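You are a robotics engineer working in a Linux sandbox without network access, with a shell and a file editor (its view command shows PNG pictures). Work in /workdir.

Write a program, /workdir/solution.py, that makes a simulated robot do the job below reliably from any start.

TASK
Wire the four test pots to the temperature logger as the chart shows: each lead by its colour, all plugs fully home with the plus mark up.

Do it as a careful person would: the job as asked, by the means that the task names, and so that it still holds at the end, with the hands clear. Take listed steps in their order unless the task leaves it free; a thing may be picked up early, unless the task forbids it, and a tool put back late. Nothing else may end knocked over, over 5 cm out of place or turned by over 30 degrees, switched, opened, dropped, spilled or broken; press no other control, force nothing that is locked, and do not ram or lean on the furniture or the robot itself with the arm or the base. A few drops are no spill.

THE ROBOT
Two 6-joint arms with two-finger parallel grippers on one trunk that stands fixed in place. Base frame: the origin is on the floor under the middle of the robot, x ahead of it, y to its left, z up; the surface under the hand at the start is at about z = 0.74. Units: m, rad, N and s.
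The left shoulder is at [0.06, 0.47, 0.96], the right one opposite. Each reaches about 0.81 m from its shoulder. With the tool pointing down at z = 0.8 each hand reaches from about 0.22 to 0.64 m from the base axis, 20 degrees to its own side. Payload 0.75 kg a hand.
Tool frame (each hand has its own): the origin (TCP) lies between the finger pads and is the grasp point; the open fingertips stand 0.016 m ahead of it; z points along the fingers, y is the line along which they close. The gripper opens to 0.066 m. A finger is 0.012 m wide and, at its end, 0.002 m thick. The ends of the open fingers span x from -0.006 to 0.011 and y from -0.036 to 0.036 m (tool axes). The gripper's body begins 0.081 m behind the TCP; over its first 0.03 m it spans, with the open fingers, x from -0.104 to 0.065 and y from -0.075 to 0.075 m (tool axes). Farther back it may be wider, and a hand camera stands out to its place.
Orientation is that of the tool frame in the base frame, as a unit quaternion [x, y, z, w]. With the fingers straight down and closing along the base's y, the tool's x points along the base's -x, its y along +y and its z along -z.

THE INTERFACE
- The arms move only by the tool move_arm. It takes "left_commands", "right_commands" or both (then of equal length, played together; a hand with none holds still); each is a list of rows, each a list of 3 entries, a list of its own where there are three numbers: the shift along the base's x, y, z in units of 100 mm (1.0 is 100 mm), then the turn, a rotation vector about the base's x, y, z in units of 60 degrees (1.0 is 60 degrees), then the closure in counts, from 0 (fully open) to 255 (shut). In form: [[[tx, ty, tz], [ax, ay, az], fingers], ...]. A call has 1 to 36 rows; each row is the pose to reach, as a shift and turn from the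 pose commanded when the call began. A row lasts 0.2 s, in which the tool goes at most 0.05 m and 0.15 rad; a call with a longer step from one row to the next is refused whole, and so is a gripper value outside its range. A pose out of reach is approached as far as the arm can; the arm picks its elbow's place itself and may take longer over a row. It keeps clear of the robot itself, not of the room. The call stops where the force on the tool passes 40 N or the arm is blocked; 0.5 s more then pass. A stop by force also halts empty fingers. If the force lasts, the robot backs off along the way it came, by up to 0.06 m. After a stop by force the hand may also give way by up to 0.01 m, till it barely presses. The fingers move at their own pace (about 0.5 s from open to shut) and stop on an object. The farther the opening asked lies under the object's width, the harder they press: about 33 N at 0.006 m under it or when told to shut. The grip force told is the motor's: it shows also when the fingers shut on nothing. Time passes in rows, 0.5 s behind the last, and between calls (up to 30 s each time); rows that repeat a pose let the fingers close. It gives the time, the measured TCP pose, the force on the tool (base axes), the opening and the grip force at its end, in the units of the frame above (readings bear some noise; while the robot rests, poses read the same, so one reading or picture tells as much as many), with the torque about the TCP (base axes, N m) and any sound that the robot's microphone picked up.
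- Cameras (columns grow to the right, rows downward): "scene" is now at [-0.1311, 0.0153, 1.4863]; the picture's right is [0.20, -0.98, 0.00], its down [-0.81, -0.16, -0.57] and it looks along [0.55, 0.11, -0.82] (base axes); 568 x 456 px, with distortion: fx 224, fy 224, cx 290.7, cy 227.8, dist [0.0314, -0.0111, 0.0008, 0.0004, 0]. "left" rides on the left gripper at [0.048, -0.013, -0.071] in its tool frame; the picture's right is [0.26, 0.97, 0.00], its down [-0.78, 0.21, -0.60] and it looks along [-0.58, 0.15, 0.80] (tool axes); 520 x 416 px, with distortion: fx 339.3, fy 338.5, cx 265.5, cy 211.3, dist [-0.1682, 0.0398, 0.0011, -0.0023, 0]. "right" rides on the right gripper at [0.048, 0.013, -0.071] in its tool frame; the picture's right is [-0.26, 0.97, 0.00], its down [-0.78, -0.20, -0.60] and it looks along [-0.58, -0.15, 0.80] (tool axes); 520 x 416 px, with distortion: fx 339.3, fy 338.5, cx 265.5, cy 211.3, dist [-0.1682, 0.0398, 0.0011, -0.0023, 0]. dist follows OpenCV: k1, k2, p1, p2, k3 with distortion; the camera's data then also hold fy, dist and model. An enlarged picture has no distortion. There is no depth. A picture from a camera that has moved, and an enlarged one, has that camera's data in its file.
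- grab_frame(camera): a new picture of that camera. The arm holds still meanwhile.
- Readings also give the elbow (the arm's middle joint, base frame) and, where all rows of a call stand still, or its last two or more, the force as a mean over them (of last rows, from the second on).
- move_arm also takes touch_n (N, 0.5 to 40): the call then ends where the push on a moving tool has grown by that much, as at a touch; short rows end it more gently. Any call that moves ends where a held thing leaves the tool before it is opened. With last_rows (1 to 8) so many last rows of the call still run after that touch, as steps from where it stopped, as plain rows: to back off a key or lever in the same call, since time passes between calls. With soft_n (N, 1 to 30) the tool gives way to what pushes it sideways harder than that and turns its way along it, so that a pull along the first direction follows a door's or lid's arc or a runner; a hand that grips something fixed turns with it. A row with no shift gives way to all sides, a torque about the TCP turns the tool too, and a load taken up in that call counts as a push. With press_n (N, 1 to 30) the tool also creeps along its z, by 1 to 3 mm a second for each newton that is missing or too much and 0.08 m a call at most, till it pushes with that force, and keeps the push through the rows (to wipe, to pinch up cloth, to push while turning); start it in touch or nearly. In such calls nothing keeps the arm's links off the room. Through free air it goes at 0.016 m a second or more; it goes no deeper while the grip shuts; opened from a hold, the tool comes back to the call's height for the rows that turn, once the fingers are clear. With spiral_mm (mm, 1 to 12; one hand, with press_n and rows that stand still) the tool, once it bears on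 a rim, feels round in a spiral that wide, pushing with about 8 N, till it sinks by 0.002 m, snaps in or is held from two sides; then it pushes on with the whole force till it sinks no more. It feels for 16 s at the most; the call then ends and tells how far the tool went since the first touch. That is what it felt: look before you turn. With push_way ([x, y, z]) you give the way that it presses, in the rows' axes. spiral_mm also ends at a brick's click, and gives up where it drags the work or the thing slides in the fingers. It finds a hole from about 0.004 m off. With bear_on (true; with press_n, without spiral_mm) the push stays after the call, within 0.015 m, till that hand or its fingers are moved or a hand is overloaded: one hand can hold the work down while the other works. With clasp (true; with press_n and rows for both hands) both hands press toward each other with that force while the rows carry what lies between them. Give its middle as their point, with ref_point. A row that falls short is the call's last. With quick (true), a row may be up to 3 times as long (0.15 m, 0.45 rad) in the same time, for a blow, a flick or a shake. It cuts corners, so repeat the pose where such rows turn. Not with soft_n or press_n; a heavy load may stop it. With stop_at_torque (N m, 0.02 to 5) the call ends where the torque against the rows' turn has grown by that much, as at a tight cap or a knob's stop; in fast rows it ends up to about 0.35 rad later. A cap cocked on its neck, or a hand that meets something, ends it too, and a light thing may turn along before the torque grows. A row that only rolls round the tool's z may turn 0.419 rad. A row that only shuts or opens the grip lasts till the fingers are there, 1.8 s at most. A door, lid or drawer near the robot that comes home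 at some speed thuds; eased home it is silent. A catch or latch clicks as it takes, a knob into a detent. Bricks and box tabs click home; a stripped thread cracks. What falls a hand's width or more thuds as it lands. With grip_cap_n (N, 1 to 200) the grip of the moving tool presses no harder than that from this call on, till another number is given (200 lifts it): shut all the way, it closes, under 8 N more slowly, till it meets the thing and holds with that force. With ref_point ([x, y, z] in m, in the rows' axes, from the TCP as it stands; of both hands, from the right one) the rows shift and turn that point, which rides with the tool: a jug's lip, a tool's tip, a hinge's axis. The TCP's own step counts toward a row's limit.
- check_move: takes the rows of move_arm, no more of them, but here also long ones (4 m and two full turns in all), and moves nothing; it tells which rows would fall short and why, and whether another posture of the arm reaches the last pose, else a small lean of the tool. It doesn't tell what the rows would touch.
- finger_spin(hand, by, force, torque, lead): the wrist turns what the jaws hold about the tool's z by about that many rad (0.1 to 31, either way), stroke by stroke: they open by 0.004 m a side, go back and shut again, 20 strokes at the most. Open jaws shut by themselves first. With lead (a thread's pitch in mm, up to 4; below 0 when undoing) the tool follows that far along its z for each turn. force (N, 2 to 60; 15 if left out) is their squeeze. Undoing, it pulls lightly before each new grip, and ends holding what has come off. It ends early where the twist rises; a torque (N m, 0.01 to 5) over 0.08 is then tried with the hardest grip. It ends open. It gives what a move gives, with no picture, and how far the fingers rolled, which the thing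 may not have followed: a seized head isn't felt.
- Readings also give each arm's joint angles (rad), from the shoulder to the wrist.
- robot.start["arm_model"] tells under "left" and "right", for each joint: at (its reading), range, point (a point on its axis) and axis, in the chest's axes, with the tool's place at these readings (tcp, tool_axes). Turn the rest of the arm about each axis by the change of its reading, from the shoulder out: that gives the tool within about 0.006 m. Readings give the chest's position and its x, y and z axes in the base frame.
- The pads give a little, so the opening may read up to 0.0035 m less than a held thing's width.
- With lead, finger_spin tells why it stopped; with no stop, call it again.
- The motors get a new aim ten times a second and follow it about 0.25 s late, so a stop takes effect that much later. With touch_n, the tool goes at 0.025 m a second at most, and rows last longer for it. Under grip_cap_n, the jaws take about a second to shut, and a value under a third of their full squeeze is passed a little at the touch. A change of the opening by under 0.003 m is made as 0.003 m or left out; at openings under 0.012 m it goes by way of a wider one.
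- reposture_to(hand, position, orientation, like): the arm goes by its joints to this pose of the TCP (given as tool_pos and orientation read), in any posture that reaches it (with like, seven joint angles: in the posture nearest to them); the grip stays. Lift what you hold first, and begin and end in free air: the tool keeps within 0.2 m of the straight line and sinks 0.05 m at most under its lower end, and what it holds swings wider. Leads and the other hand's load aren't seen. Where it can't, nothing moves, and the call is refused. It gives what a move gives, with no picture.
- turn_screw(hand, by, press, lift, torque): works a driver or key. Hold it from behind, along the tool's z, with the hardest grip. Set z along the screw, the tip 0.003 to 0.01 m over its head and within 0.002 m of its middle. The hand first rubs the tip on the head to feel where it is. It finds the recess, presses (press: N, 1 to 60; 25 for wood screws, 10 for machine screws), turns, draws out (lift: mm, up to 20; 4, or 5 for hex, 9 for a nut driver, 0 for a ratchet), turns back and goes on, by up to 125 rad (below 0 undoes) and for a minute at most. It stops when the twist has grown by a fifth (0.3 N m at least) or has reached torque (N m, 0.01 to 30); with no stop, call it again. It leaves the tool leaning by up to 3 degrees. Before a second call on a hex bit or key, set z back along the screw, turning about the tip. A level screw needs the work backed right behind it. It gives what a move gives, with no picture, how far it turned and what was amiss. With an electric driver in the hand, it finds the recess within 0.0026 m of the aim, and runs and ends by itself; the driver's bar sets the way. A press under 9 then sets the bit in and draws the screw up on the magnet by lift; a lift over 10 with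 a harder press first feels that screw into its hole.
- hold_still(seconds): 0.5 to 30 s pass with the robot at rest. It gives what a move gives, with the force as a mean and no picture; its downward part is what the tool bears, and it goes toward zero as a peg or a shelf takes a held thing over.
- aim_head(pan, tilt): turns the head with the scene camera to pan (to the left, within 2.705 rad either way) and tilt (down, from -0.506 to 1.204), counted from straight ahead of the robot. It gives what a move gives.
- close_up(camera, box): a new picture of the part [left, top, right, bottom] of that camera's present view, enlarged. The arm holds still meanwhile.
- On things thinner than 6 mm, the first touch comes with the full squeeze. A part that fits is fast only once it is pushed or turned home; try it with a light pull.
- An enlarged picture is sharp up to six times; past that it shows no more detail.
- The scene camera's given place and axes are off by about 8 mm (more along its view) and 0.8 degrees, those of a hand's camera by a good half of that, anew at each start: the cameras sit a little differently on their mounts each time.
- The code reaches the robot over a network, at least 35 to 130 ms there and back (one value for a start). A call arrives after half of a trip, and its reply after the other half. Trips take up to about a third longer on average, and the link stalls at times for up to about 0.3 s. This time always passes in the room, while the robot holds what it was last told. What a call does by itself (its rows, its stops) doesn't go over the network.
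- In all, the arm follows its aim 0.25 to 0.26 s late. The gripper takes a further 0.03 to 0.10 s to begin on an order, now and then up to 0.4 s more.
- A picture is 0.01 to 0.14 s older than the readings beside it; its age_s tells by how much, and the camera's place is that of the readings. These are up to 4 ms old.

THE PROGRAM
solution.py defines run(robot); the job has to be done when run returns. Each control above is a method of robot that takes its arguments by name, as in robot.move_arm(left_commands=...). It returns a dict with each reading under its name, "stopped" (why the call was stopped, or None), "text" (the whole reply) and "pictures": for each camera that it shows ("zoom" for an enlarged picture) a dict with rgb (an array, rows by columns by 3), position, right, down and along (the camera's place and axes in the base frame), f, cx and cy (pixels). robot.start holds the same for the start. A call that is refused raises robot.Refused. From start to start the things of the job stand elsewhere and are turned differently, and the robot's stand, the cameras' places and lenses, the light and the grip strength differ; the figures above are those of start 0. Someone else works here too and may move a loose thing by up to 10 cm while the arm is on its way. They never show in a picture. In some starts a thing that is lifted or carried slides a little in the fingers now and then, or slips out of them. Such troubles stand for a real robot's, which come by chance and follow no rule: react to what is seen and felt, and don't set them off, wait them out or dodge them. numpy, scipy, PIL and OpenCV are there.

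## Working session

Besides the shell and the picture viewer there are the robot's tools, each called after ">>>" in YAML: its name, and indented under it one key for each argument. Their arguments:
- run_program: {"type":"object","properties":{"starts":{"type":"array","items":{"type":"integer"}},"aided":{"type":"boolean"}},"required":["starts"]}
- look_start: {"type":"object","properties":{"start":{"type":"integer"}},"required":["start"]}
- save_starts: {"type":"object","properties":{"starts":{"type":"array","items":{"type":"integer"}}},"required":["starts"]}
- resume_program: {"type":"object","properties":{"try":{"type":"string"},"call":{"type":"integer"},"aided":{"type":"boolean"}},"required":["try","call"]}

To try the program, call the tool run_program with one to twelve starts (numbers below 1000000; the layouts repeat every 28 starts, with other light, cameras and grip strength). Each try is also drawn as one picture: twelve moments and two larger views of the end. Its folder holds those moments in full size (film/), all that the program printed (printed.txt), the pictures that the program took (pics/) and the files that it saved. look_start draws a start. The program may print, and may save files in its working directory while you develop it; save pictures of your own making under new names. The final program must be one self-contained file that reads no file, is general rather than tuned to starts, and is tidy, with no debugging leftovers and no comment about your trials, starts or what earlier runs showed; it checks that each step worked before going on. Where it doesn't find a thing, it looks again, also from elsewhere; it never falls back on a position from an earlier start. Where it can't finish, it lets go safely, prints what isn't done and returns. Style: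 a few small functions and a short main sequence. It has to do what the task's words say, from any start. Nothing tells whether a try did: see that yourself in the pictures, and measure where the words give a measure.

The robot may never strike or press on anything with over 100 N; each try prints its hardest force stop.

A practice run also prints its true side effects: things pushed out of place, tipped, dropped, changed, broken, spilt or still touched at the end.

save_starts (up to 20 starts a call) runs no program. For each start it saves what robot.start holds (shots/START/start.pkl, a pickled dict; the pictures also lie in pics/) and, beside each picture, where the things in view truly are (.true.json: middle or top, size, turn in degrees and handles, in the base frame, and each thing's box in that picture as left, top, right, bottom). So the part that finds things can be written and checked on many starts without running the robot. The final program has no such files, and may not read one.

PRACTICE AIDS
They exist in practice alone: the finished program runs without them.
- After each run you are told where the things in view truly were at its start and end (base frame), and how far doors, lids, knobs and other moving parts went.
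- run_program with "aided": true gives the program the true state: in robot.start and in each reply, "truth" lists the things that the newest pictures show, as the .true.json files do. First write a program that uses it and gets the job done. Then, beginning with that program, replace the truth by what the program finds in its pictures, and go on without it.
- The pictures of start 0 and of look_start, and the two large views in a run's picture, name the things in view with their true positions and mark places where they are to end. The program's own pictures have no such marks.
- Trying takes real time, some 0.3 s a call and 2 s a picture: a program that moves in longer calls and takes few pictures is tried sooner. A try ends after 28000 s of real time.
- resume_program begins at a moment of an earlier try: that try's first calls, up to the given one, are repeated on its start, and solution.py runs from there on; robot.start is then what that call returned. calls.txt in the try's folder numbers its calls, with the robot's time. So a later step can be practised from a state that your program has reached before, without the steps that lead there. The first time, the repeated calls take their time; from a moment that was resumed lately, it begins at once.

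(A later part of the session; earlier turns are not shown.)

>>> run_program:
  starts: [0]
  aided: true

```text
start 0: the program ran to its end; ended at 2 s after 7 calls; force stops 0; side effects: none; picture: runs/003_start0/film.png
truly, at the start (base frame, m): yellow lead middle [0.346, 0.286, 0.742]; yellow plug middle [0.456, 0.306, 0.746], turned -98.0 degrees; yellow plug middle [0.446, 0.237, 0.746], turned -98.0 degrees; green lead middle [0.266, -0.255, 0.742]; green plug middle [0.352, -0.184, 0.746], turned -69.0 degrees; green plug middle [0.378, -0.249, 0.746], turned -69.0 degrees; orange lead middle [0.263, 0.395, 0.743]; orange plug middle [0.344, 0.465, 0.746], turned -60.0 degrees; orange plug middle [0.355, 0.433, 0.746], turned -52.0 degrees; purple lead middle [0.365, 0.081, 0.742]; purple plug middle [0.476, 0.094, 0.746], turned -102.0 degrees; purple plug middle [0.462, 0.026, 0.746], turned -102.0 degrees
truly, at the end (base frame, m): yellow lead middle [0.346, 0.286, 0.742]; yellow plug middle [0.456, 0.306, 0.746], turned -98.0 degrees; yellow plug middle [0.446, 0.237, 0.746], turned -98.0 degrees; green lead middle [0.266, -0.255, 0.742]; green plug middle [0.352, -0.184, 0.746], turned -69.0 degrees; green plug middle [0.378, -0.249, 0.746], turned -69.0 degrees; orange lead middle [0.263, 0.395, 0.743]; orange plug middle [0.344, 0.465, 0.746], turned -60.0 degrees; orange plug middle [0.355, 0.433, 0.746], turned -52.0 degrees; purple lead middle [0.365, 0.081, 0.742]; purple plug middle [0.476, 0.094, 0.746], turned -102.0 degrees; purple plug middle [0.462, 0.026, 0.746], turned -102.0 degrees
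s; it has an f, cx and cy of its own ['zoom'] {'position': array([-0.1311,  0.0153,  1.4863]), 'right': array([ 0.1982, -0.9802,  0.    ]), 'down': array([-0.8083, -0.1634, -0.5657]), 'along': array([ 0.5544,  0.1121, -0.8246]), 'f': 1341.8, 'cx': -290.2, 'cy': 463.9, 'age_s': 0.024, 'rgb': (453, 568, 3)}
0.5283217430114746 5.96 times; it has an f, cx and cy of its own ['zoom'] {'position': array([-0.1311,  0.0153,  1.4863]), 'right': array([ 0.1982, -0.9802,  0.    ]), 'down': array([-0.8083, -0.1634, -0.5657]), 'along': array([ 0.5544,  0.1121, -0.8246]), 'f': 1336.0, 'cx': 362.5, 'cy': 255.2, 'age_s': 0.041, 'rgb': (453, 568, 3)}
[{'name': 'yellow lead', 'centre': [0.346, 0.286, 0.742], 'corners': [[0.3, 0.209, 0.742], [0.418, 0.241, 0.746], [0.428, 0.31, 0.746], [0.323, 0.37, 0.742]], 'top_z': 0.746}, {'name': 'yellow plug', 'centre': [0.456, 0.306, 0.746], 'size': [0.025, 0.013, 0.06], 'yaw': -98.0, 'tilt': 90, 'foot_top_z': [0.74, 0.753]}, {'name': 'yellow plug', 'centre': [0.446, 0.237, 0.746], 'size': [0.025, 0.013, 0.06], 'yaw': -98.0, 'tilt': 90, 'foot_top_z': [0.74, 0.753]}, {'name': 'green lead', 'centre': [0.266, -0.255, 0.742], 'corners': [[0.204, -0.198, 0.742], [0.268, -0.344, 0.742], [0.351, -0.259, 0.746], [0.326, -0.194, 0.746]], 'top_z': 0.746}, {'name': 'green plug', 'centre': [0.352, -0.184, 0.746], 'size': [0.025, 0.013, 0.06], 'yaw': -69.0, 'tilt': 90, 'foot_top_z': [0.74, 0.753]}, {'name': 'green plug', 'centre': [0.378, -0.249, 0.746], 'size': [0.025, 0.013, 0.06], 'yaw': -69.0, 'tilt': 90, 'foot_top_z': [0.74, 0.753]}, {'name': 'orange lead', 'centre': [0.263, 0.395, 0.743], 'corners': [[0.243, 0.333, 0.742], [0.302, 0.316, 0.747], [0.32, 0.451, 0.746], [0.217, 0.47, 0.742]], 'top_z': 0.749}, {'name': 'orange plug', 'centre': [0.344, 0.465, 0.746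], 'size': [0.025, 0.013, 0.06], 'yaw': -60.0, 'tilt': 90, 'foot_top_z': [0.74, 0.753]}, {'name': 'orange plug', 'centre': [0.355, 0.433, 0.746], 'size': [0.025, 0.013, 0.06], 'yaw': -52.0, 'tilt': 90, 'foot_top_z': [0.74, 0.753]}, {'name': 'purple lead', 'centre': [0.365, 0.081, 0.742], 'corners': [[0.314, 0.008, 0.742], [0.434, 0.031, 0.746], [0.448, 0.1, 0.746], [0.347, 0.167, 0.742]], 'top_z': 0.746}, {'name': 'purple plug', 'centre': [0.476, 0.094, 0.746], 'size': [0.025, 0.013, 0.06], 'yaw': -102.0, 'tilt': 90, 'foot_top_z': [0.74, 0.753]}, {'name': 'purple plug', 'centre': [0.462, 0.026, 0.746], 'size': [0.025, 0.013, 0.06], 'yaw': -102.0, 'tilt': 90, 'foot_top_z': [0.74, 0.753]}]
```

```bash
cd /workdir; ls -R runs/003_start0; cat runs/003_start0/calls.txt | cut -c1-300; cut -c1-600 runs/003_start0/printed.txt | head -40
```

```text
runs/003_start0:
calls.txt
film
film.png
pics
printed.txt
solution.py

runs/003_start0/film:
00_0s.png
01_0s.png
02_0s.png
03_2s.png
04_2s.png
05_2s.png
06_2s.png
07_2s.png
08_2s.png
09_2s.png
10_2s.png
11_2s.png

runs/003_start0/pics:
000_left.json
000_left.png
000_right.json
000_right.png
000_scene.json
000_scene.png
002_scene.json
002_scene.png
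003_zoom.json
003_zoom.png
004_zoom.json
004_zoom.png
005_zoom.json
005_zoom.png
006_zoom.json
006_zoom.png
007_zoom.json
007_zoom.png
1 2.2 s move_arm
2 2.2 s grab_frame
3 2.3 s close_up
4 2.3 s close_up
5 2.4 s close_up
6 2.4 s close_up
7 2.5 s close_up
/workdir/runs/003_start0 ['.link', 'solution.py', 'printed.txt', 'pics']
[{'name': 'yellow lead', 'centre': [0.346, 0.286, 0.742], 'corners': [[0.3, 0.209, 0.742], [0.418, 0.241, 0.746], [0.428, 0.31, 0.746], [0.323, 0.37, 0.742]], 'top_z': 0.746}, {'name': 'yellow plug', 'centre': [0.456, 0.306, 0.746], 'size': [0.025, 0.013, 0.06], 'yaw': -98.0, 'tilt': 90, 'foot_top_z': [0.74, 0.753]}, {'name': 'yellow plug', 'centre': [0.446, 0.237, 0.746], 'size': [0.025, 0.013, 0.06], 'yaw': -98.0, 'tilt': 90, 'foot_top_z': [0.74, 0.753]}, {'name': 'green lead', 'centre': [0.266, -0.255, 0.742], 'corners': [[0.204, -0.198, 0.742], [0.268, -0.344, 0.742], [0.351, -0.259, 0.746
1.5691254138946533 time_s: 2.2
left_tool_pos: [0.2961, 0.3856, 1.0642]
left_orientation: [0.001, 1.0, 0.0, -0.007]
left_force: [7.6, -4.0, 2.7]
left_wrist_torque: [-0.03, -0.2, 0.0]
left_finger_gap: 0.066
left_grasp_force: 0.1
left_joint angles: [0.34, -0.349, 0.0, 1.915, 0.005, 1.59, 0.337]
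left_elbow: [0.016, 0.4861, 1.262]
right_tool_pos: [0.2984, -0.3178, 1.0474]
right_orientation: [-0.001, 1.0, -0.003, -0.005]
right_force: [6.8, 5.6, 1.9]
right_wrist_torque: [0.09, -0.21, -0.03]
right_finger_gap: 0.066
right_grasp_force: 0.1
right_joint angles: [0.567, -0.243, 0.0, 1.874, 0.002, 1.52, 0.565]
right_elbow: [0.0481, -0.4779, 1.266]
left joints allow a turn about the tool's z of: [3.316, -2.618]
right joints allow a turn about the tool's z of: [2.443, -3.491]
chest position: [0.0, -0.0, 0.96]
chest axes: [[1.0, 0.0, 0.0], [0.0, 1.0, 0.0], [0.0, 0.0, 1.0]]
head pan, tilt: [0.199, 0.97] [] <class 'dict'> dict_keys(['stopped', 'text', 'time_s', 'left_tool_pos', 'left_orientation', 'left_force', 'left_wrist_torque', 'left_finger_gap', 'left_grasp_force', 'left_joint angles', 'left_elbow', 'right_tool_pos', 'right_orientation', 'right_force', 'right_wrist_torque', 'right_finger_gap', 'right_grasp_force', 'right_joint angles', 'right_elbow', "left joints allow a turn about the tool's z of", "right joints allow a turn about the tool's z of", 'chest position', 'chest axes', 'head pan, tilt', 'truth', 'pictures'])
0.9314329624176025 taken ['scene']
0.5880794525146484 2.55 times; it has an f, cx and cy of its own ['zoom'] {'position': array([-0.1311,  0.0153,  1.4863]), 'right': array([ 0.1982, -0.9802,  0.    ]), 'down': array([-0.8083, -0.1634, -0.5657]), 'along': array([ 0.5544,  0.1121, -0.8246]), 'f': 570.4, 'cx': 235.9, 'cy': 422.0, 'age_s': 0.03, 'rgb': (453, 568, 3)}
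0.6174969673156738 5.98 times; it has an f, cx and cy of its own ['zoom'] {'position': array([-0.1311,  0.0153,  1.4863]), 'right': array([ 0.1982, -0.9802,  0.    ]), 'down': array([-0.8083, -0.1634, -0.5657]), 'along': array([ 0.5544,  0.1121, -0.8246]), 'f': 1340.4, 'cx': 65.0, 'cy': 463.9, 'age_s': 0.047, 'rgb': (453, 568, 3)}
0.6103496551513672 6.00 times; it has an f, cx and cy of its own ['zoom'] {'position': array([-0.1311,  0.0153,  1.4863]), 'right': array([ 0.1982, -0.9802,  0.    ]), 'down': array([-0.8083, -0.1634, -0.5657]), 'along': array([ 0.5544,  0.1121, -0.8246]), 'f': 1342.9, 'cx': 452.4, 'cy': 553.6, 'age_s': 0.04, 'rgb': (453, 568, 3)}
0.5494897365570068 5.99 times; it has an f, cx and cy of its own ['zoom'] {'position': array([-0.1311,  0.0153,  1.4863]), 'right': array([ 0.1982, -0.9802,  0.    ]), 'down': array([-0.8083, -0.1634, -0.5657]), 'along': array([ 0.5544,  0.1121, -0.8246]), 'f': 1341.8, 'cx': -290.2, 'cy': 463.9, 'age_s': 0.024, 'rgb': (453, 568, 3)}
0.5283217430114746 5.96 times; it has an f, cx and cy of its own ['zoom'] {'position': array([-0.1311,  0.0153,  1.4863]), 'right': array([ 0.1982, -0.9802,  0.    ]), 'down': array([-0.8083, -0.1634, -0.5657]), 'along': array([ 0.5544,  0.1121, -0.8246]), 'f': 1336.0, 'cx': 362.5, 'cy': 255.2, 'age_s': 0.041, 'rgb': (453, 568, 3)}
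[{'name': 'yellow lead', 'centre': [0.346, 0.286, 0.742], 'corners': [[0.3, 0.209, 0.742], [0.418, 0.241, 0.746], [0.428, 0.31, 0.746], [0.323, 0.37, 0.742]], 'top_z': 0.746}, {'name': 'yellow plug', 'centre': [0.456, 0.306, 0.746], 'size': [0.025, 0.013, 0.06], 'yaw': -98.0, 'tilt': 90, 'foot_top_z': [0.74, 0.753]}, {'name': 'yellow plug', 'centre': [0.446, 0.237, 0.746], 'size': [0.025, 0.013, 0.06], 'yaw': -98.0, 'tilt': 90, 'foot_top_z': [0.74, 0.753]}, {'name': 'green lead', 'centre': [0.266, -0.255, 0.742], 'corners': [[0.204, -0.198, 0.742], [0.268, -0.344, 0.742], [0.351, -0.259, 0.746
```

```bash
cd /workdir; cat > mont.py <<'EOF'
import sys,cv2,numpy as np,os
def mont(files,out,cols=3,scale=1.0,rot=False):
    ims=[]
    for f in files:
        im=cv2.imread(f) if isinstance(f,str) else f
        if rot: im=im[::-1,::-1].copy()
        if scale!=1: im=cv2.resize(im,None,fx=scale,fy=scale,interpolation=cv2.INTER_AREA if scale<1 else cv2.INTER_CUBIC)
        if isinstance(f,str): cv2.putText(im,os.path.basename(f)[:-4],(3,14),0,0.5,(0,0,255),1)
        ims.append(im)
    h=max(i.shape[0] for i in ims); w=max(i.shape[1] for i in ims)
    rows=(len(ims)+cols-1)//cols
    M=np.zeros((rows*h,cols*w,3),np.uint8)
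    for k,i in enumerate(ims):
        M[k//cols*h:k//cols*h+i.shape[0],k%cols*w:k%cols*w+i.shape[1]]=i
    cv2.imwrite(out,M)
if __name__=='__main__':
    a=sys.argv[1:]
    rot='-r' in a
    if rot: a.remove('-r')
    mont(a[3:],a[0],int(a[1]),float(a[2]),rot)
EOF
python3 mont.py v/a.png 3 1 runs/003_start0/pics/00[2-7]*.png
```

```text
(no output)
```

View /workdir/v/a.png

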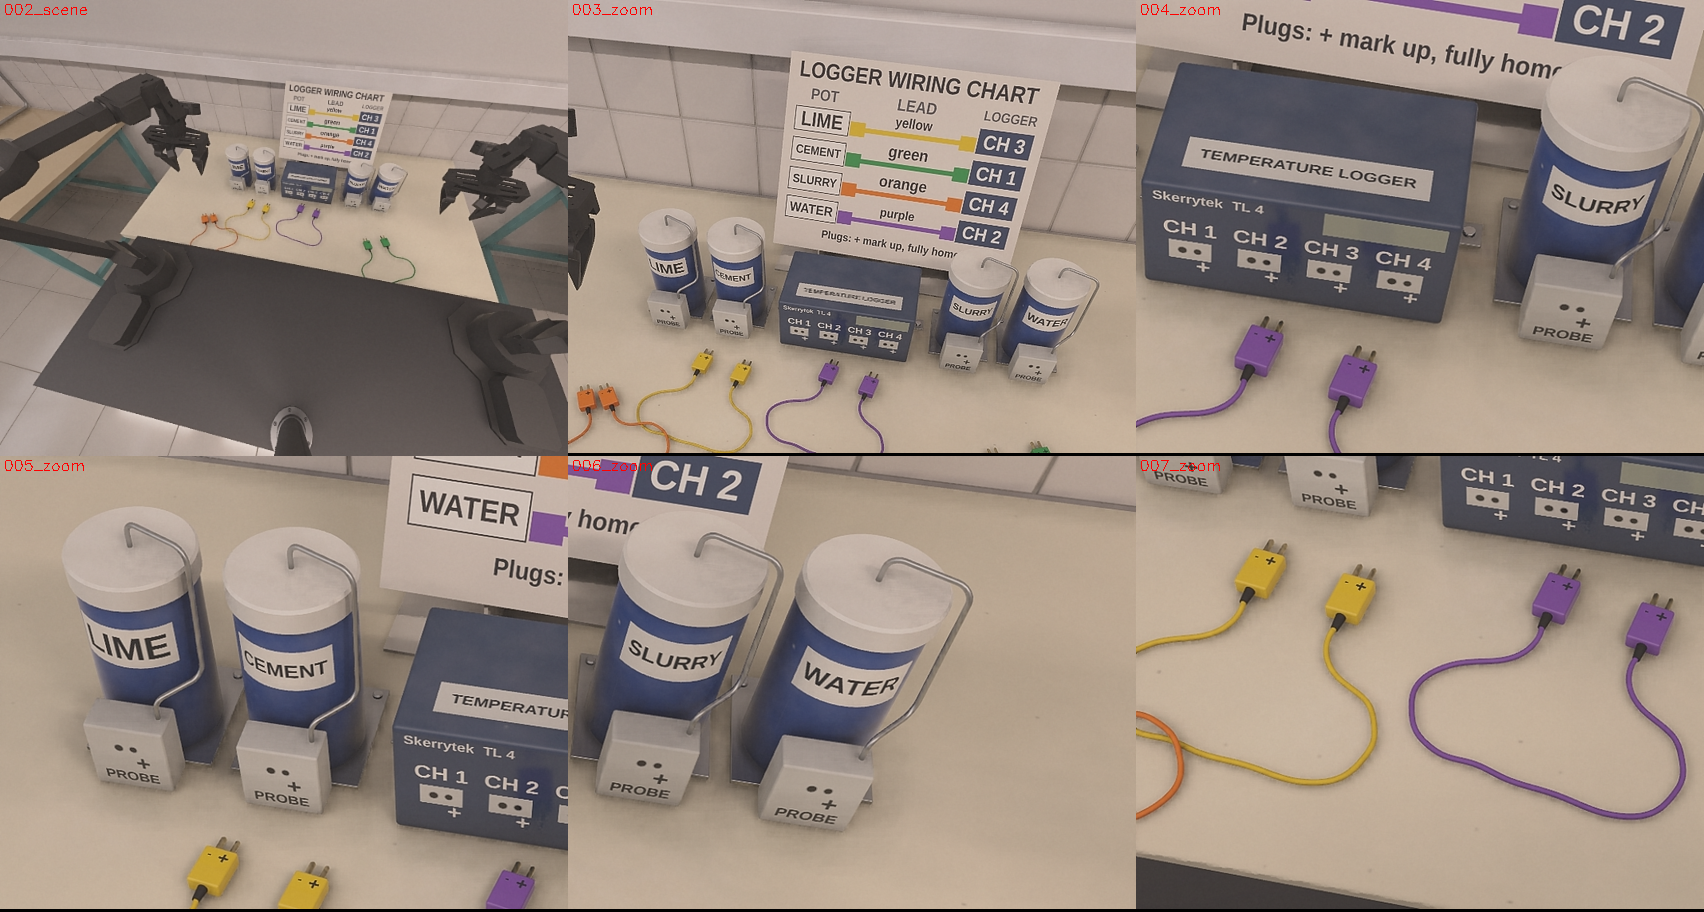

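```bash
cd /workdir; python3 -c "
import json,pickle,numpy as np,cv2
for i in range(30):
    for c in ['scene','left','right']:
        for x in json.load(open(f'shots/{i}/pics/000_{c}.true.json'))['things']:
            if 'chart' in x['name']: print(i,c,x)
"
python3 - <<'EOF'
import pickle,numpy as np,cv2
import sys; sys.path.insert(0,'/workdir')
from mont import mont
ims=[]
for i in range(28):
    s=pickle.load(open(f'/workdir/shots/{i}/start.pkl','rb'))
    p=s['pictures']['scene']
    xs=np.arange(0.70,0.30,-0.001); ys=np.arange(0.35,-0.35,-0.001)
    X,Y=np.meshgrid(xs,ys,indexing='ij')
    P=np.stack([X,Y,np.full_like(X,0.74)],-1).reshape(-1,3)-p['position']
    R=np.array([p['right'],p['down'],p['along']])
    uv,_=cv2.projectPoints(P@R.T,np.zeros(3),np.zeros(3),np.array([[p['f'],0,p['cx']],[0,p['fy'],p['cy']],[0,0,1]]),p['dist'])
    uv=uv.reshape(*X.shape,2).astype(np.float32)
    im=cv2.remap(p['rgb'][...,::-1].copy(),uv[...,0],uv[...,1],cv2.INTER_CUBIC)
    for x in (0.5,0.55,0.6): cv2.line(im,(0,int((0.7-x)*1000)),(700,int((0.7-x)*1000)),(0,0,255),1)
    cv2.line(im,(350,0),(350,400),(0,0,255),1)
    cv2.putText(im,str(i),(5,40),0,1.2,(0,0,255),2)
    ims.append(im[:300])
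mont(ims,'/workdir/v/a.png',4,0.65)
EOF
```

```text
24 scene {'name': 'wiring chart', 'centre': [0.764, 0.098, 0.903], 'size': [0.42, 0.193, 0.325], 'yaw': -89.0, 'tilt': 0, 'foot_top_z': [0.74, 1.065], 'box': [305, 21, 478, 165]}
24 left {'name': 'wiring chart', 'centre': [0.764, 0.098, 0.903], 'size': [0.42, 0.193, 0.325], 'yaw': -89.0, 'tilt': 0, 'foot_top_z': [0.74, 1.065], 'box': [-17, 223, 185, 444]}
24 right {'name': 'wiring chart', 'centre': [0.764, 0.098, 0.903], 'size': [0.42, 0.193, 0.325], 'yaw': -89.0, 'tilt': 0, 'foot_top_z': [0.74, 1.065], 'box': [231, 283, 542, 445]}
```

View /workdir/v/a.png

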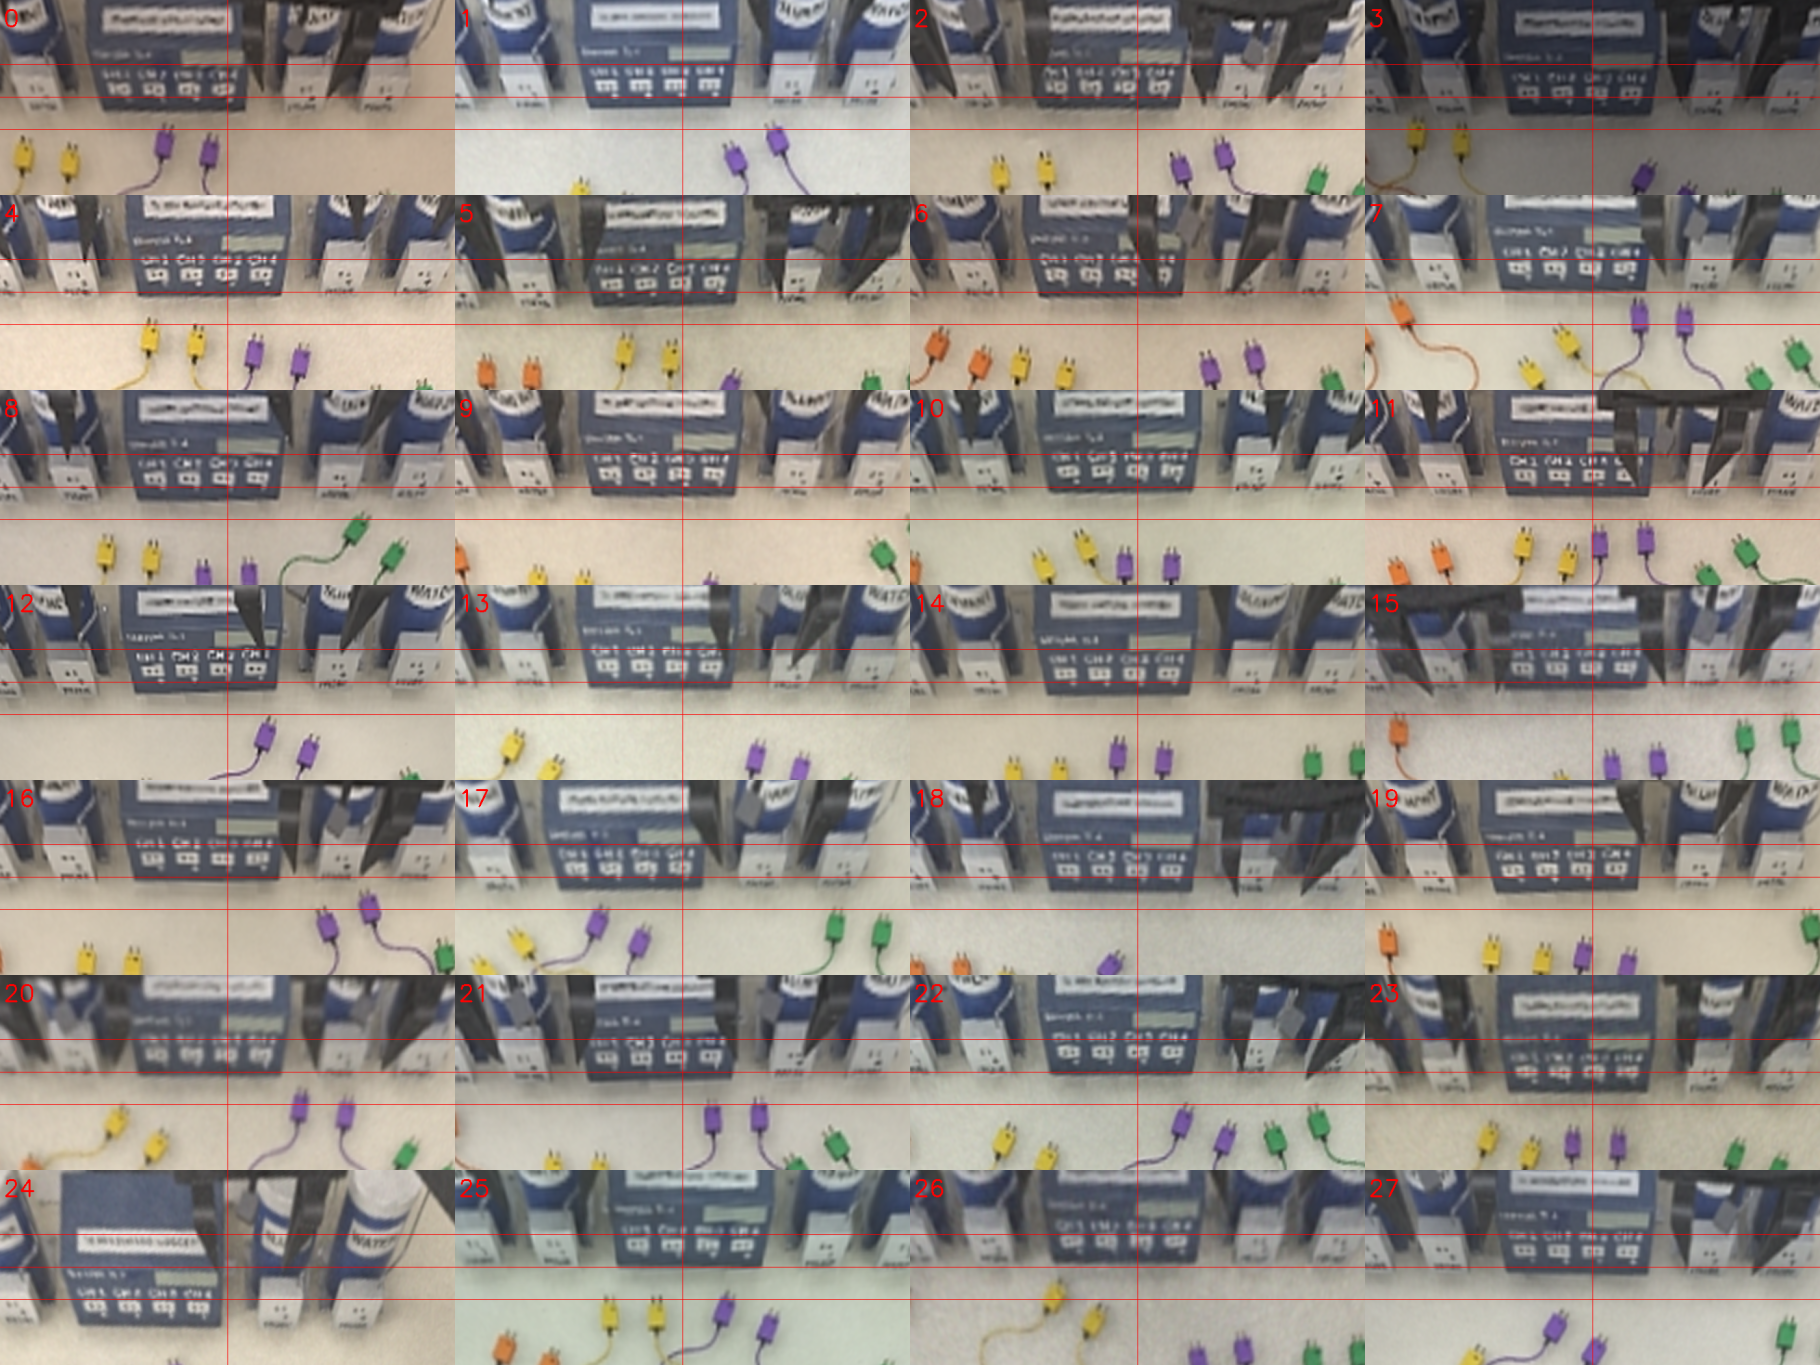

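```bash
cd /workdir; cat > dev.py <<'EOF'
import numpy as np, pickle, time
from scipy.spatial.transform import Rotation as Rot
np.set_printoptions(precision=4,suppress=True,linewidth=200)
def orient(tilt,yaw=0,roll=0):
    return Rot.from_euler('z',yaw,degrees=True)*Rot.from_euler('x',roll,degrees=True)*Rot.from_euler('y',180-tilt,degrees=True)
class Bot:
    def __init__(s,robot):
        s.r=robot; s.last=robot.start; s.log=[]
        s.cmd={h:s.pose(h) for h in ('left','right')}
        s.grip={h:0 if s.last[h+'_finger_gap']>0.06 else 255 for h in ('left','right')}
    def pose(s,h): return np.array(s.last[h+'_tool_pos']),Rot.from_quat(s.last[h+'_orientation'])
    def go(s,h,p=None,R=None,grip=None,step=0.03,astep=0.12,hold=0,**kw):
        p0,R0=s.cmd[h]
        p=p0 if p is None else np.array(p,float); R=R0 if R is None else R
        if grip is not None: s.grip[h]=grip
        d=p-p0; w=(R*R0.inv()).as_rotvec()
        n=max(1,int(np.ceil(max(np.linalg.norm(d)/step,np.linalg.norm(w)/astep))))
        n=min(n,36-hold)
        rows=[[list(d*10*min(1,(i+1)/n)),list(w*3/np.pi*min(1,(i+1)/n)),s.grip[h]] for i in range(n+hold)]
        s.last=s.r.move_arm(**{h+'_commands':rows},**kw)
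        s.cmd[h]=(p,R)
        pm,Rm=s.pose(h)
        print(h,'go',p,'err mm',(pm-p)*1000,'deg',np.degrees((Rm*R.inv()).as_rotvec()).round(2),'F',s.last[h+'_force'],'gap',s.last[h+'_finger_gap'],s.last[h+'_grasp_force'],s.last['stopped'] or '')
        s.log.append(dict(kind='go',h=h,p=p,R=R.as_matrix(),rep={k:v for k,v in s.last.items() if k!='pictures'}))
        if s.last['stopped']: s.cmd[h]=(pm,Rm)
        return s.last
    def pic(s,cam,box=None):
        r=s.r.grab_frame(camera=cam) if box is None else s.r.close_up(camera=cam,box=box)
        p=r['pictures'][cam if box is None else 'zoom']
        s.log.append(dict(kind='pic',cam=cam,box=box,pic=p,truth=r.get('truth'),rep={k:v for k,v in s.last.items() if k!='pictures'}))
        return p
    def save(s): pickle.dump(s.log,open('log.pkl','wb'))
EOF
cat > solution.py <<'EOF'
import sys; sys.path.insert(0,'/workdir')
from dev import *
def run(robot):
    b=Bot(robot)
    b.go('right',[0.3,-0.35,1.0])
    b.go('left',[0.38,0.12,0.92],orient(35))
    b.pic('left')
    for p,t in (([0.42,0.09,0.85],35),([0.44,0.09,0.80],35),([0.47,0.09,0.79],35),([0.47,0.04,0.79],35),([0.44,0.30,0.80],35),([0.48,0.30,0.79],35)):
        b.go('left',p,orient(t))
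        b.pic('left')
        b.pic('left',[130,100,390,308])
    b.pic('scene')
    b.go('left',[0.42,0.30,0.80],orient(35,-8))
    b.pic('left')
    b.go('left',[0.452,0.306,0.765],orient(35,-8))
    b.pic('left')
    b.pic('scene',[200,150,295,226])
    b.save()
EOF
```

```text
(no output)
```

>>> run_program:
  starts: [0]
  aided: true

```text
start 0: the program ran to its end; ended at 15 s after 27 calls; force stops 0; side effects: none; picture: runs/004_start0/film.png
truly, at the start (base frame, m): yellow lead middle [0.346, 0.286, 0.742]; yellow plug middle [0.456, 0.306, 0.746], turned -98.0 degrees; yellow plug middle [0.446, 0.237, 0.746], turned -98.0 degrees; green lead middle [0.266, -0.255, 0.742]; green plug middle [0.352, -0.184, 0.746], turned -69.0 degrees; green plug middle [0.378, -0.249, 0.746], turned -69.0 degrees; orange lead middle [0.263, 0.395, 0.743]; orange plug middle [0.344, 0.465, 0.746], turned -60.0 degrees; orange plug middle [0.355, 0.433, 0.746], turned -52.0 degrees; purple lead middle [0.365, 0.081, 0.742]; purple plug middle [0.476, 0.094, 0.746], turned -102.0 degrees; purple plug middle [0.462, 0.026, 0.746], turned -102.0 degrees
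truly, at the end (base frame, m): yellow lead middle [0.346, 0.286, 0.742]; yellow plug middle [0.456, 0.306, 0.746], turned -98.0 degrees; yellow plug middle [0.446, 0.237, 0.746], turned -98.0 degrees; green lead middle [0.266, -0.255, 0.742]; green plug middle [0.352, -0.184, 0.746], turned -69.0 degrees; green plug middle [0.378, -0.249, 0.746], turned -69.0 degrees; orange lead middle [0.263, 0.395, 0.743]; orange plug middle [0.344, 0.465, 0.746], turned -60.0 degrees; orange plug middle [0.355, 0.433, 0.746], turned -52.0 degrees; purple lead middle [0.365, 0.082, 0.742]; purple plug middle [0.476, 0.094, 0.746], turned -102.0 degrees; purple plug middle [0.461, 0.032, 0.746], turned -98.0 degrees
right go [ 0.3  -0.35  1.  ] err mm [1.9 1.  5.5] deg [0.57 0.12 0.11] F [7.7, 4.8, 1.7] gap 0.066 0.1 
left go [0.38 0.12 0.92] err mm [-1.6 -0.3  4.6] deg [-0.51 -0.06  0.08] F [0.3, -2.3, 3.1] gap 0.066 0.0 
left go [0.42 0.09 0.85] err mm [-5.8  4.7  0.4] deg [ 0.39  0.2  -0.48] F [-6.2, 7.7, 1.0] gap 0.066 0.1 
left go [0.44 0.09 0.8 ] err mm [-6.6  5.4  0.8] deg [ 0.47  0.2  -0.33] F [-5.8, 8.0, 3.1] gap 0.066 0.0 
left go [0.47 0.09 0.79] err mm [-5.9  4.7  0. ] deg [ 0.32  0.09 -0.26] F [-6.6, 8.0, 3.7] gap 0.066 0.2 
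left go [0.47 0.04 0.79] err mm [-1.9  5.7 -0.3] deg [ 0.07 -0.02 -0.22] F [-6.4, 10.2, 2.6] gap 0.066 0.0 
left go [0.44 0.3  0.8 ] err mm [-5.  -0.5 -8.3] deg [ 0.32  0.81 -0.26] F [6.7, -5.1, -5.6] gap 0.066 0.0 
left go [0.48 0.3  0.79] err mm [-6.9  1.8  1.8] deg [-0.12 -0.02 -0.4 ] F [-7.8, 3.6, 3.3] gap 0.066 0.0 
left go [0.42 0.3  0.8 ] err mm [-2.   3.9 -6. ] deg [0.15 0.84 0.09] F [6.3, -4.6, -4.4] gap 0.066 0.1 
left go [0.452 0.306 0.765] err mm [-6.3  2.   2.1] deg [-0.41  0.27 -0.55] F [-5.9, 2.9, 4.3] gap 0.066 0.0
```

```bash
cd /workdir; python3 mont.py -r v/a.png 4 0.9 $(ls runs/004_start0/pics/*.png | grep -v /000_)
```

```text
(no output)
```

View /workdir/v/a.png

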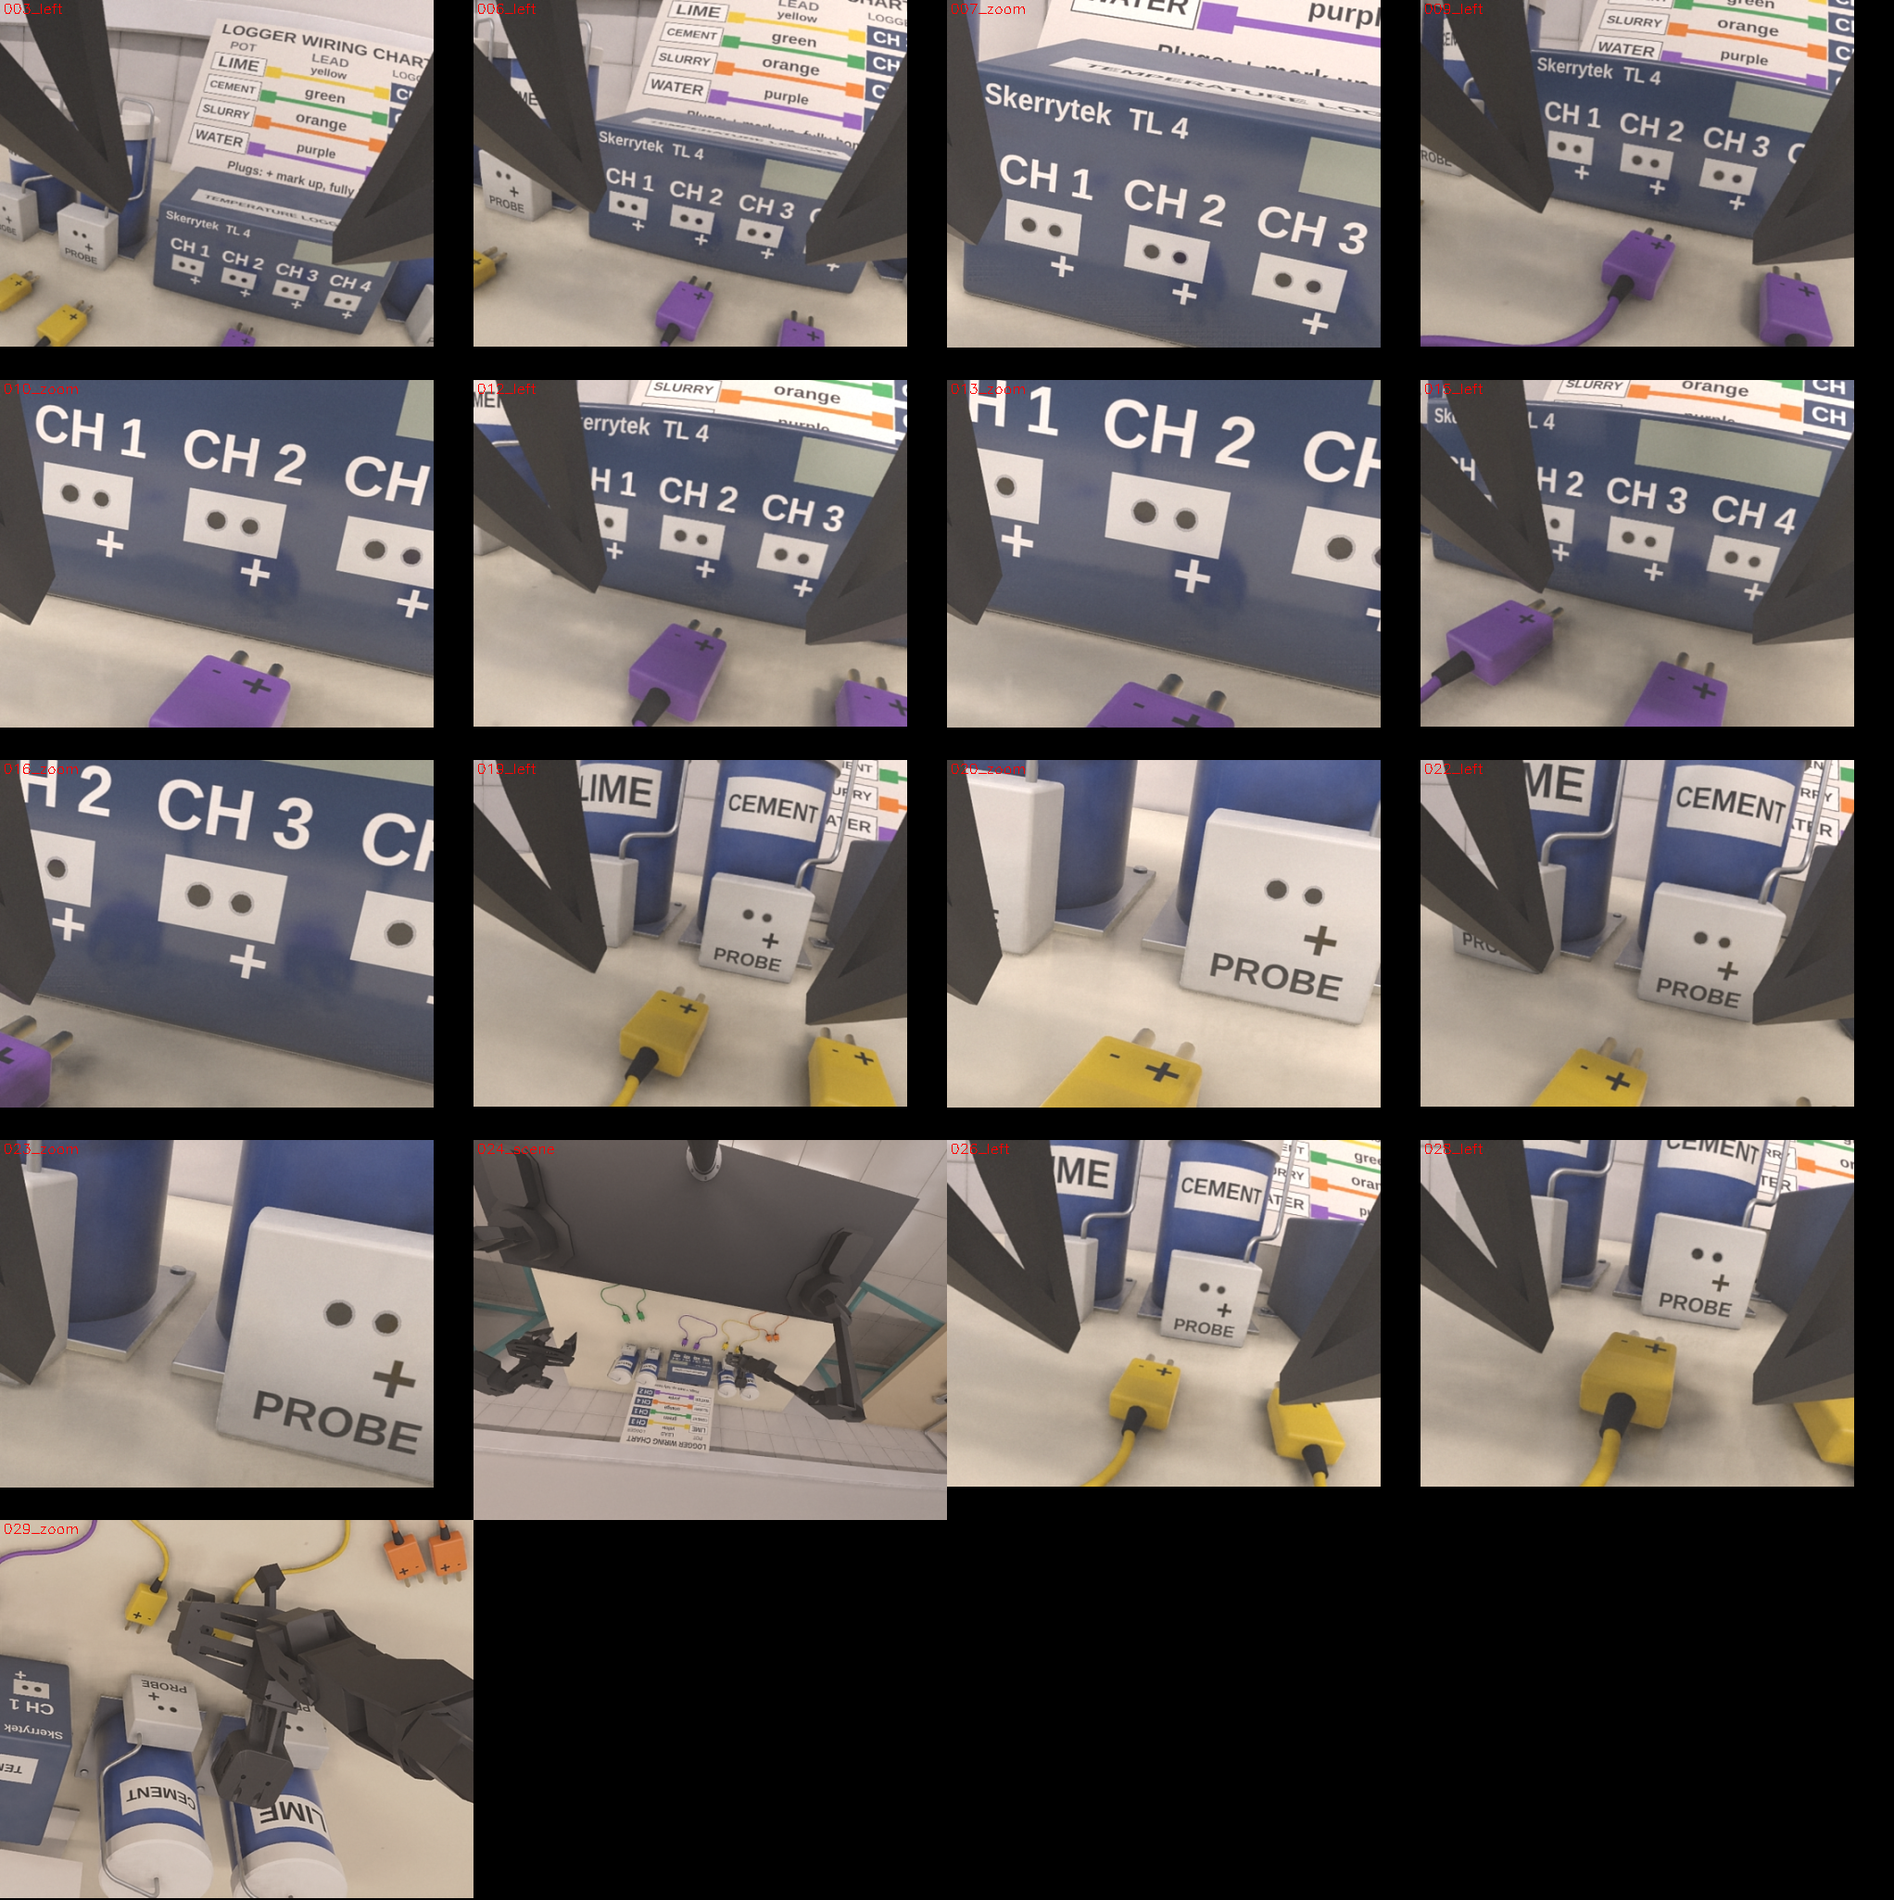

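```bash
cd /workdir; cat > solution.py <<'EOF'
import sys; sys.path.insert(0,'/workdir')
from dev import *
def run(robot):
    b=Bot(robot)
    b.go('right',[0.3,-0.35,1.0])
    b.go('left',[0.38,0.12,0.92],orient(35))
    b.go('left',[0.44,0.09,0.815],orient(35))
    rng=np.random.default_rng(0)
    p=np.array([0.44,0.09,0.815])
    for ax in range(3):
        for d in (4,8,12,8,4,0,-4,-8,-12,-8,-4,0):
            q=p.copy(); q[ax]+=d/1000
            b.go('left',q)
            b.pic('left')
    b.last=robot.hold_still(seconds=3); print(b.last['text'])
    for t,y,r in ((25,0,0),(45,0,0),(35,15,0),(35,-15,0),(35,0,10),(35,0,-10),(35,0,0)):
        b.go('left',p,orient(t,y,r),hold=3); b.pic('left')
    b.go('left',[0.42,0.30,0.80],orient(35,-8))
    b.pic('left')
    b.go('left',[0.455,0.306,0.775],orient(35,-8),grip=80)
    b.pic('left')
    r=b.go('left',[0.455,0.306,0.745],touch_n=4); print(r['text'])
    b.pic('left')
    b.go('left',grip=255,hold=3)
    b.pic('left'); b.pic('left',[130,60,390,268])
    b.go('left',[0.44,0.30,0.80],orient(35,0))
    b.pic('left'); b.pic('left',[130,60,390,268])
    b.go('left',[0.44,0.10,0.80],orient(35,0))
    b.pic('left'); b.pic('left',[130,60,390,268])
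    b.go('right',[0.42,-0.06,0.83],orient(35,90))
    b.pic('right'); b.pic('right',[130,100,390,308])
    b.pic('scene')
    b.save()
EOF
```

```text
(no output)
```

>>> run_program:
  starts: [0]
  aided: true

```text
start 0: the program ran to its end; ended at 65 s after 109 calls; force stops 0; side effects: yellow lead a is still touched; picture: runs/005_start0/film.png
truly, at the start (base frame, m): yellow lead middle [0.346, 0.286, 0.742]; yellow plug middle [0.456, 0.306, 0.746], turned -98.0 degrees; yellow plug middle [0.446, 0.237, 0.746], turned -98.0 degrees; green lead middle [0.266, -0.255, 0.742]; green plug middle [0.352, -0.184, 0.746], turned -69.0 degrees; green plug middle [0.378, -0.249, 0.746], turned -69.0 degrees; orange lead middle [0.263, 0.395, 0.743]; orange plug middle [0.344, 0.465, 0.746], turned -60.0 degrees; orange plug middle [0.355, 0.433, 0.746], turned -52.0 degrees; purple lead middle [0.365, 0.081, 0.742]; purple plug middle [0.476, 0.094, 0.746], turned -102.0 degrees; purple plug middle [0.462, 0.026, 0.746], turned -102.0 degrees
truly, at the end (base frame, m): yellow lead middle [0.375, 0.195, 0.753]; yellow plug middle [0.452, 0.101, 0.788], turned -89.0 degrees; yellow plug middle [0.445, 0.236, 0.746], turned -90.0 degrees; green lead middle [0.266, -0.255, 0.742]; green plug middle [0.352, -0.184, 0.746], turned -69.0 degrees; green plug middle [0.378, -0.249, 0.746], turned -69.0 degrees; orange lead middle [0.263, 0.394, 0.743]; orange plug middle [0.344, 0.465, 0.746], turned -60.0 degrees; orange plug middle [0.355, 0.432, 0.746], turned -51.0 degrees; purple lead middle [0.365, 0.081, 0.742]; purple plug middle [0.476, 0.094, 0.746], turned -102.0 degrees; purple plug middle [0.462, 0.026, 0.746], turned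 -102.0 degrees; wiring chart middle [0.8, 0.028, 0.903], turned -92.0 degrees
.1 
left go [0.44  0.09  0.815] err mm [-4.8  1.9 -0.7] deg [ 0.29 -0.41 -0.47] F [-6.4, 10.0, 2.0] gap 0.066 0.1 
left go [0.44  0.09  0.815] err mm [ -5.3   4.6 -16.5] deg [ 1.03  0.85 -0.13] F [5.7, -8.7, -4.7] gap 0.066 0.1 
left go [0.44  0.09  0.815] err mm [-2.2  5.5 -0.9] deg [ 0.11  0.13 -0.77] F [-6.1, 8.9, 1.3] gap 0.066 0.0 
left go [0.44  0.09  0.815] err mm [ -4.7   4.7 -16.7] deg [ 1.62  0.44 -0.16] F [6.0, -9.3, -4.5] gap 0.066 0.1 
left go [0.44  0.09  0.815] err mm [-2.2  5.2 -0.3] deg [ 0.03  0.09 -0.11] F [-5.5, 9.0, 2.2] gap 0.066 0.1 
left go [0.42 0.3  0.8 ] err mm [-4.3  1.6 -6. ] deg [ 0.32  0.69 -0.09] F [6.1, -4.4, -5.6] gap 0.066 0.0 
left go [0.455 0.306 0.775] err mm [-6.2  2.6  3.2] deg [ 0.02  0.24 -0.41] F [-7.1, 2.5, 4.2] gap 0.045 0.0 
left go [0.455 0.306 0.745] err mm [-6.3  2.3 13.6] deg [-0.15  0.25 -0.23] F [-2.2, -1.0, 1.9] gap 0.0453 1.3 stopped in row 2 (left hand): the force on the tool changed by as much as was asked; the commanded pose now lies on the row's line, as far along as the tool got
time_s: 56.2
left_tool_pos: [0.4487, 0.3083, 0.7586]
left_orientation: [0.068, 0.952, -0.023, 0.298]
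left_force: [-2.2, -1.0, 1.9]
left_wrist_torque: [-0.09, -0.22, 0.03]
left_finger_gap: 0.0453
left_grasp_force: 1.3
left_joint angles: [0.483, 0.485, 0.0, 2.248, -2.3, 0.255, 2.601]
left_elbow: [0.2298, 0.3809, 1.1979]
right_tool_pos: [0.2988, -0.352, 1.0065]
right_orientation: [0.0, 1.0, 0.0, -0.005]
right_force: [2.1, 1.8, 1.2]
right_wrist_torque: [-0.09, 0.18, -0.03]
right_finger_gap: 0.066
right_grasp_force: 0.1
right_joint angles: [0.456, -0.279, 0.0, 2.047, 0.005, 1.384, 0.454]
right_elbow: [0.0371, -0.481, 1.2651]
left joints allow a turn about the tool's z of: [5.585, -0.524]
chest position: [0.0, -0.0001, 0.96]
chest axes: [[1.0, 0.0, 0.0001], [0.0, 1.0, 0.0001], [-0.0001, -0.0001, 1.0]]
head pan, tilt: [0.199, 0.97]
stopped in row 2 (left hand): the force on the tool changed by as much as was asked; the commanded pose now lies on the row's line, as far along as the tool got
left go [0.4487 0.3083 0.7586] err mm [-0.2 -1.1  0.3] deg [ 0.08  0.1  -0.22] F [-2.3, 0.8, 0.6] gap 0.0239 32.7 
left go [0.44 0.3  0.8 ] err mm [ -1.7   3.6 -12.8] deg [ 0.82  1.17 -0.7 ] F [-0.3, 0.1, -4.3] gap 0.0239 32.8 
left go [0.44 0.1  0.8 ] err mm [ 4.8  5.3 -0.1] deg [ 0.36 -0.38 -0.01] F [-5.8, 7.7, 1.5] gap 0.0239 32.8 
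right go [ 0.42 -0.06  0.83] err mm [-4.7 -6.6  1.6] deg [-0.46  1.57  0.41] F [-7.9, -6.7, 1.7] gap 0.066 0.1
```

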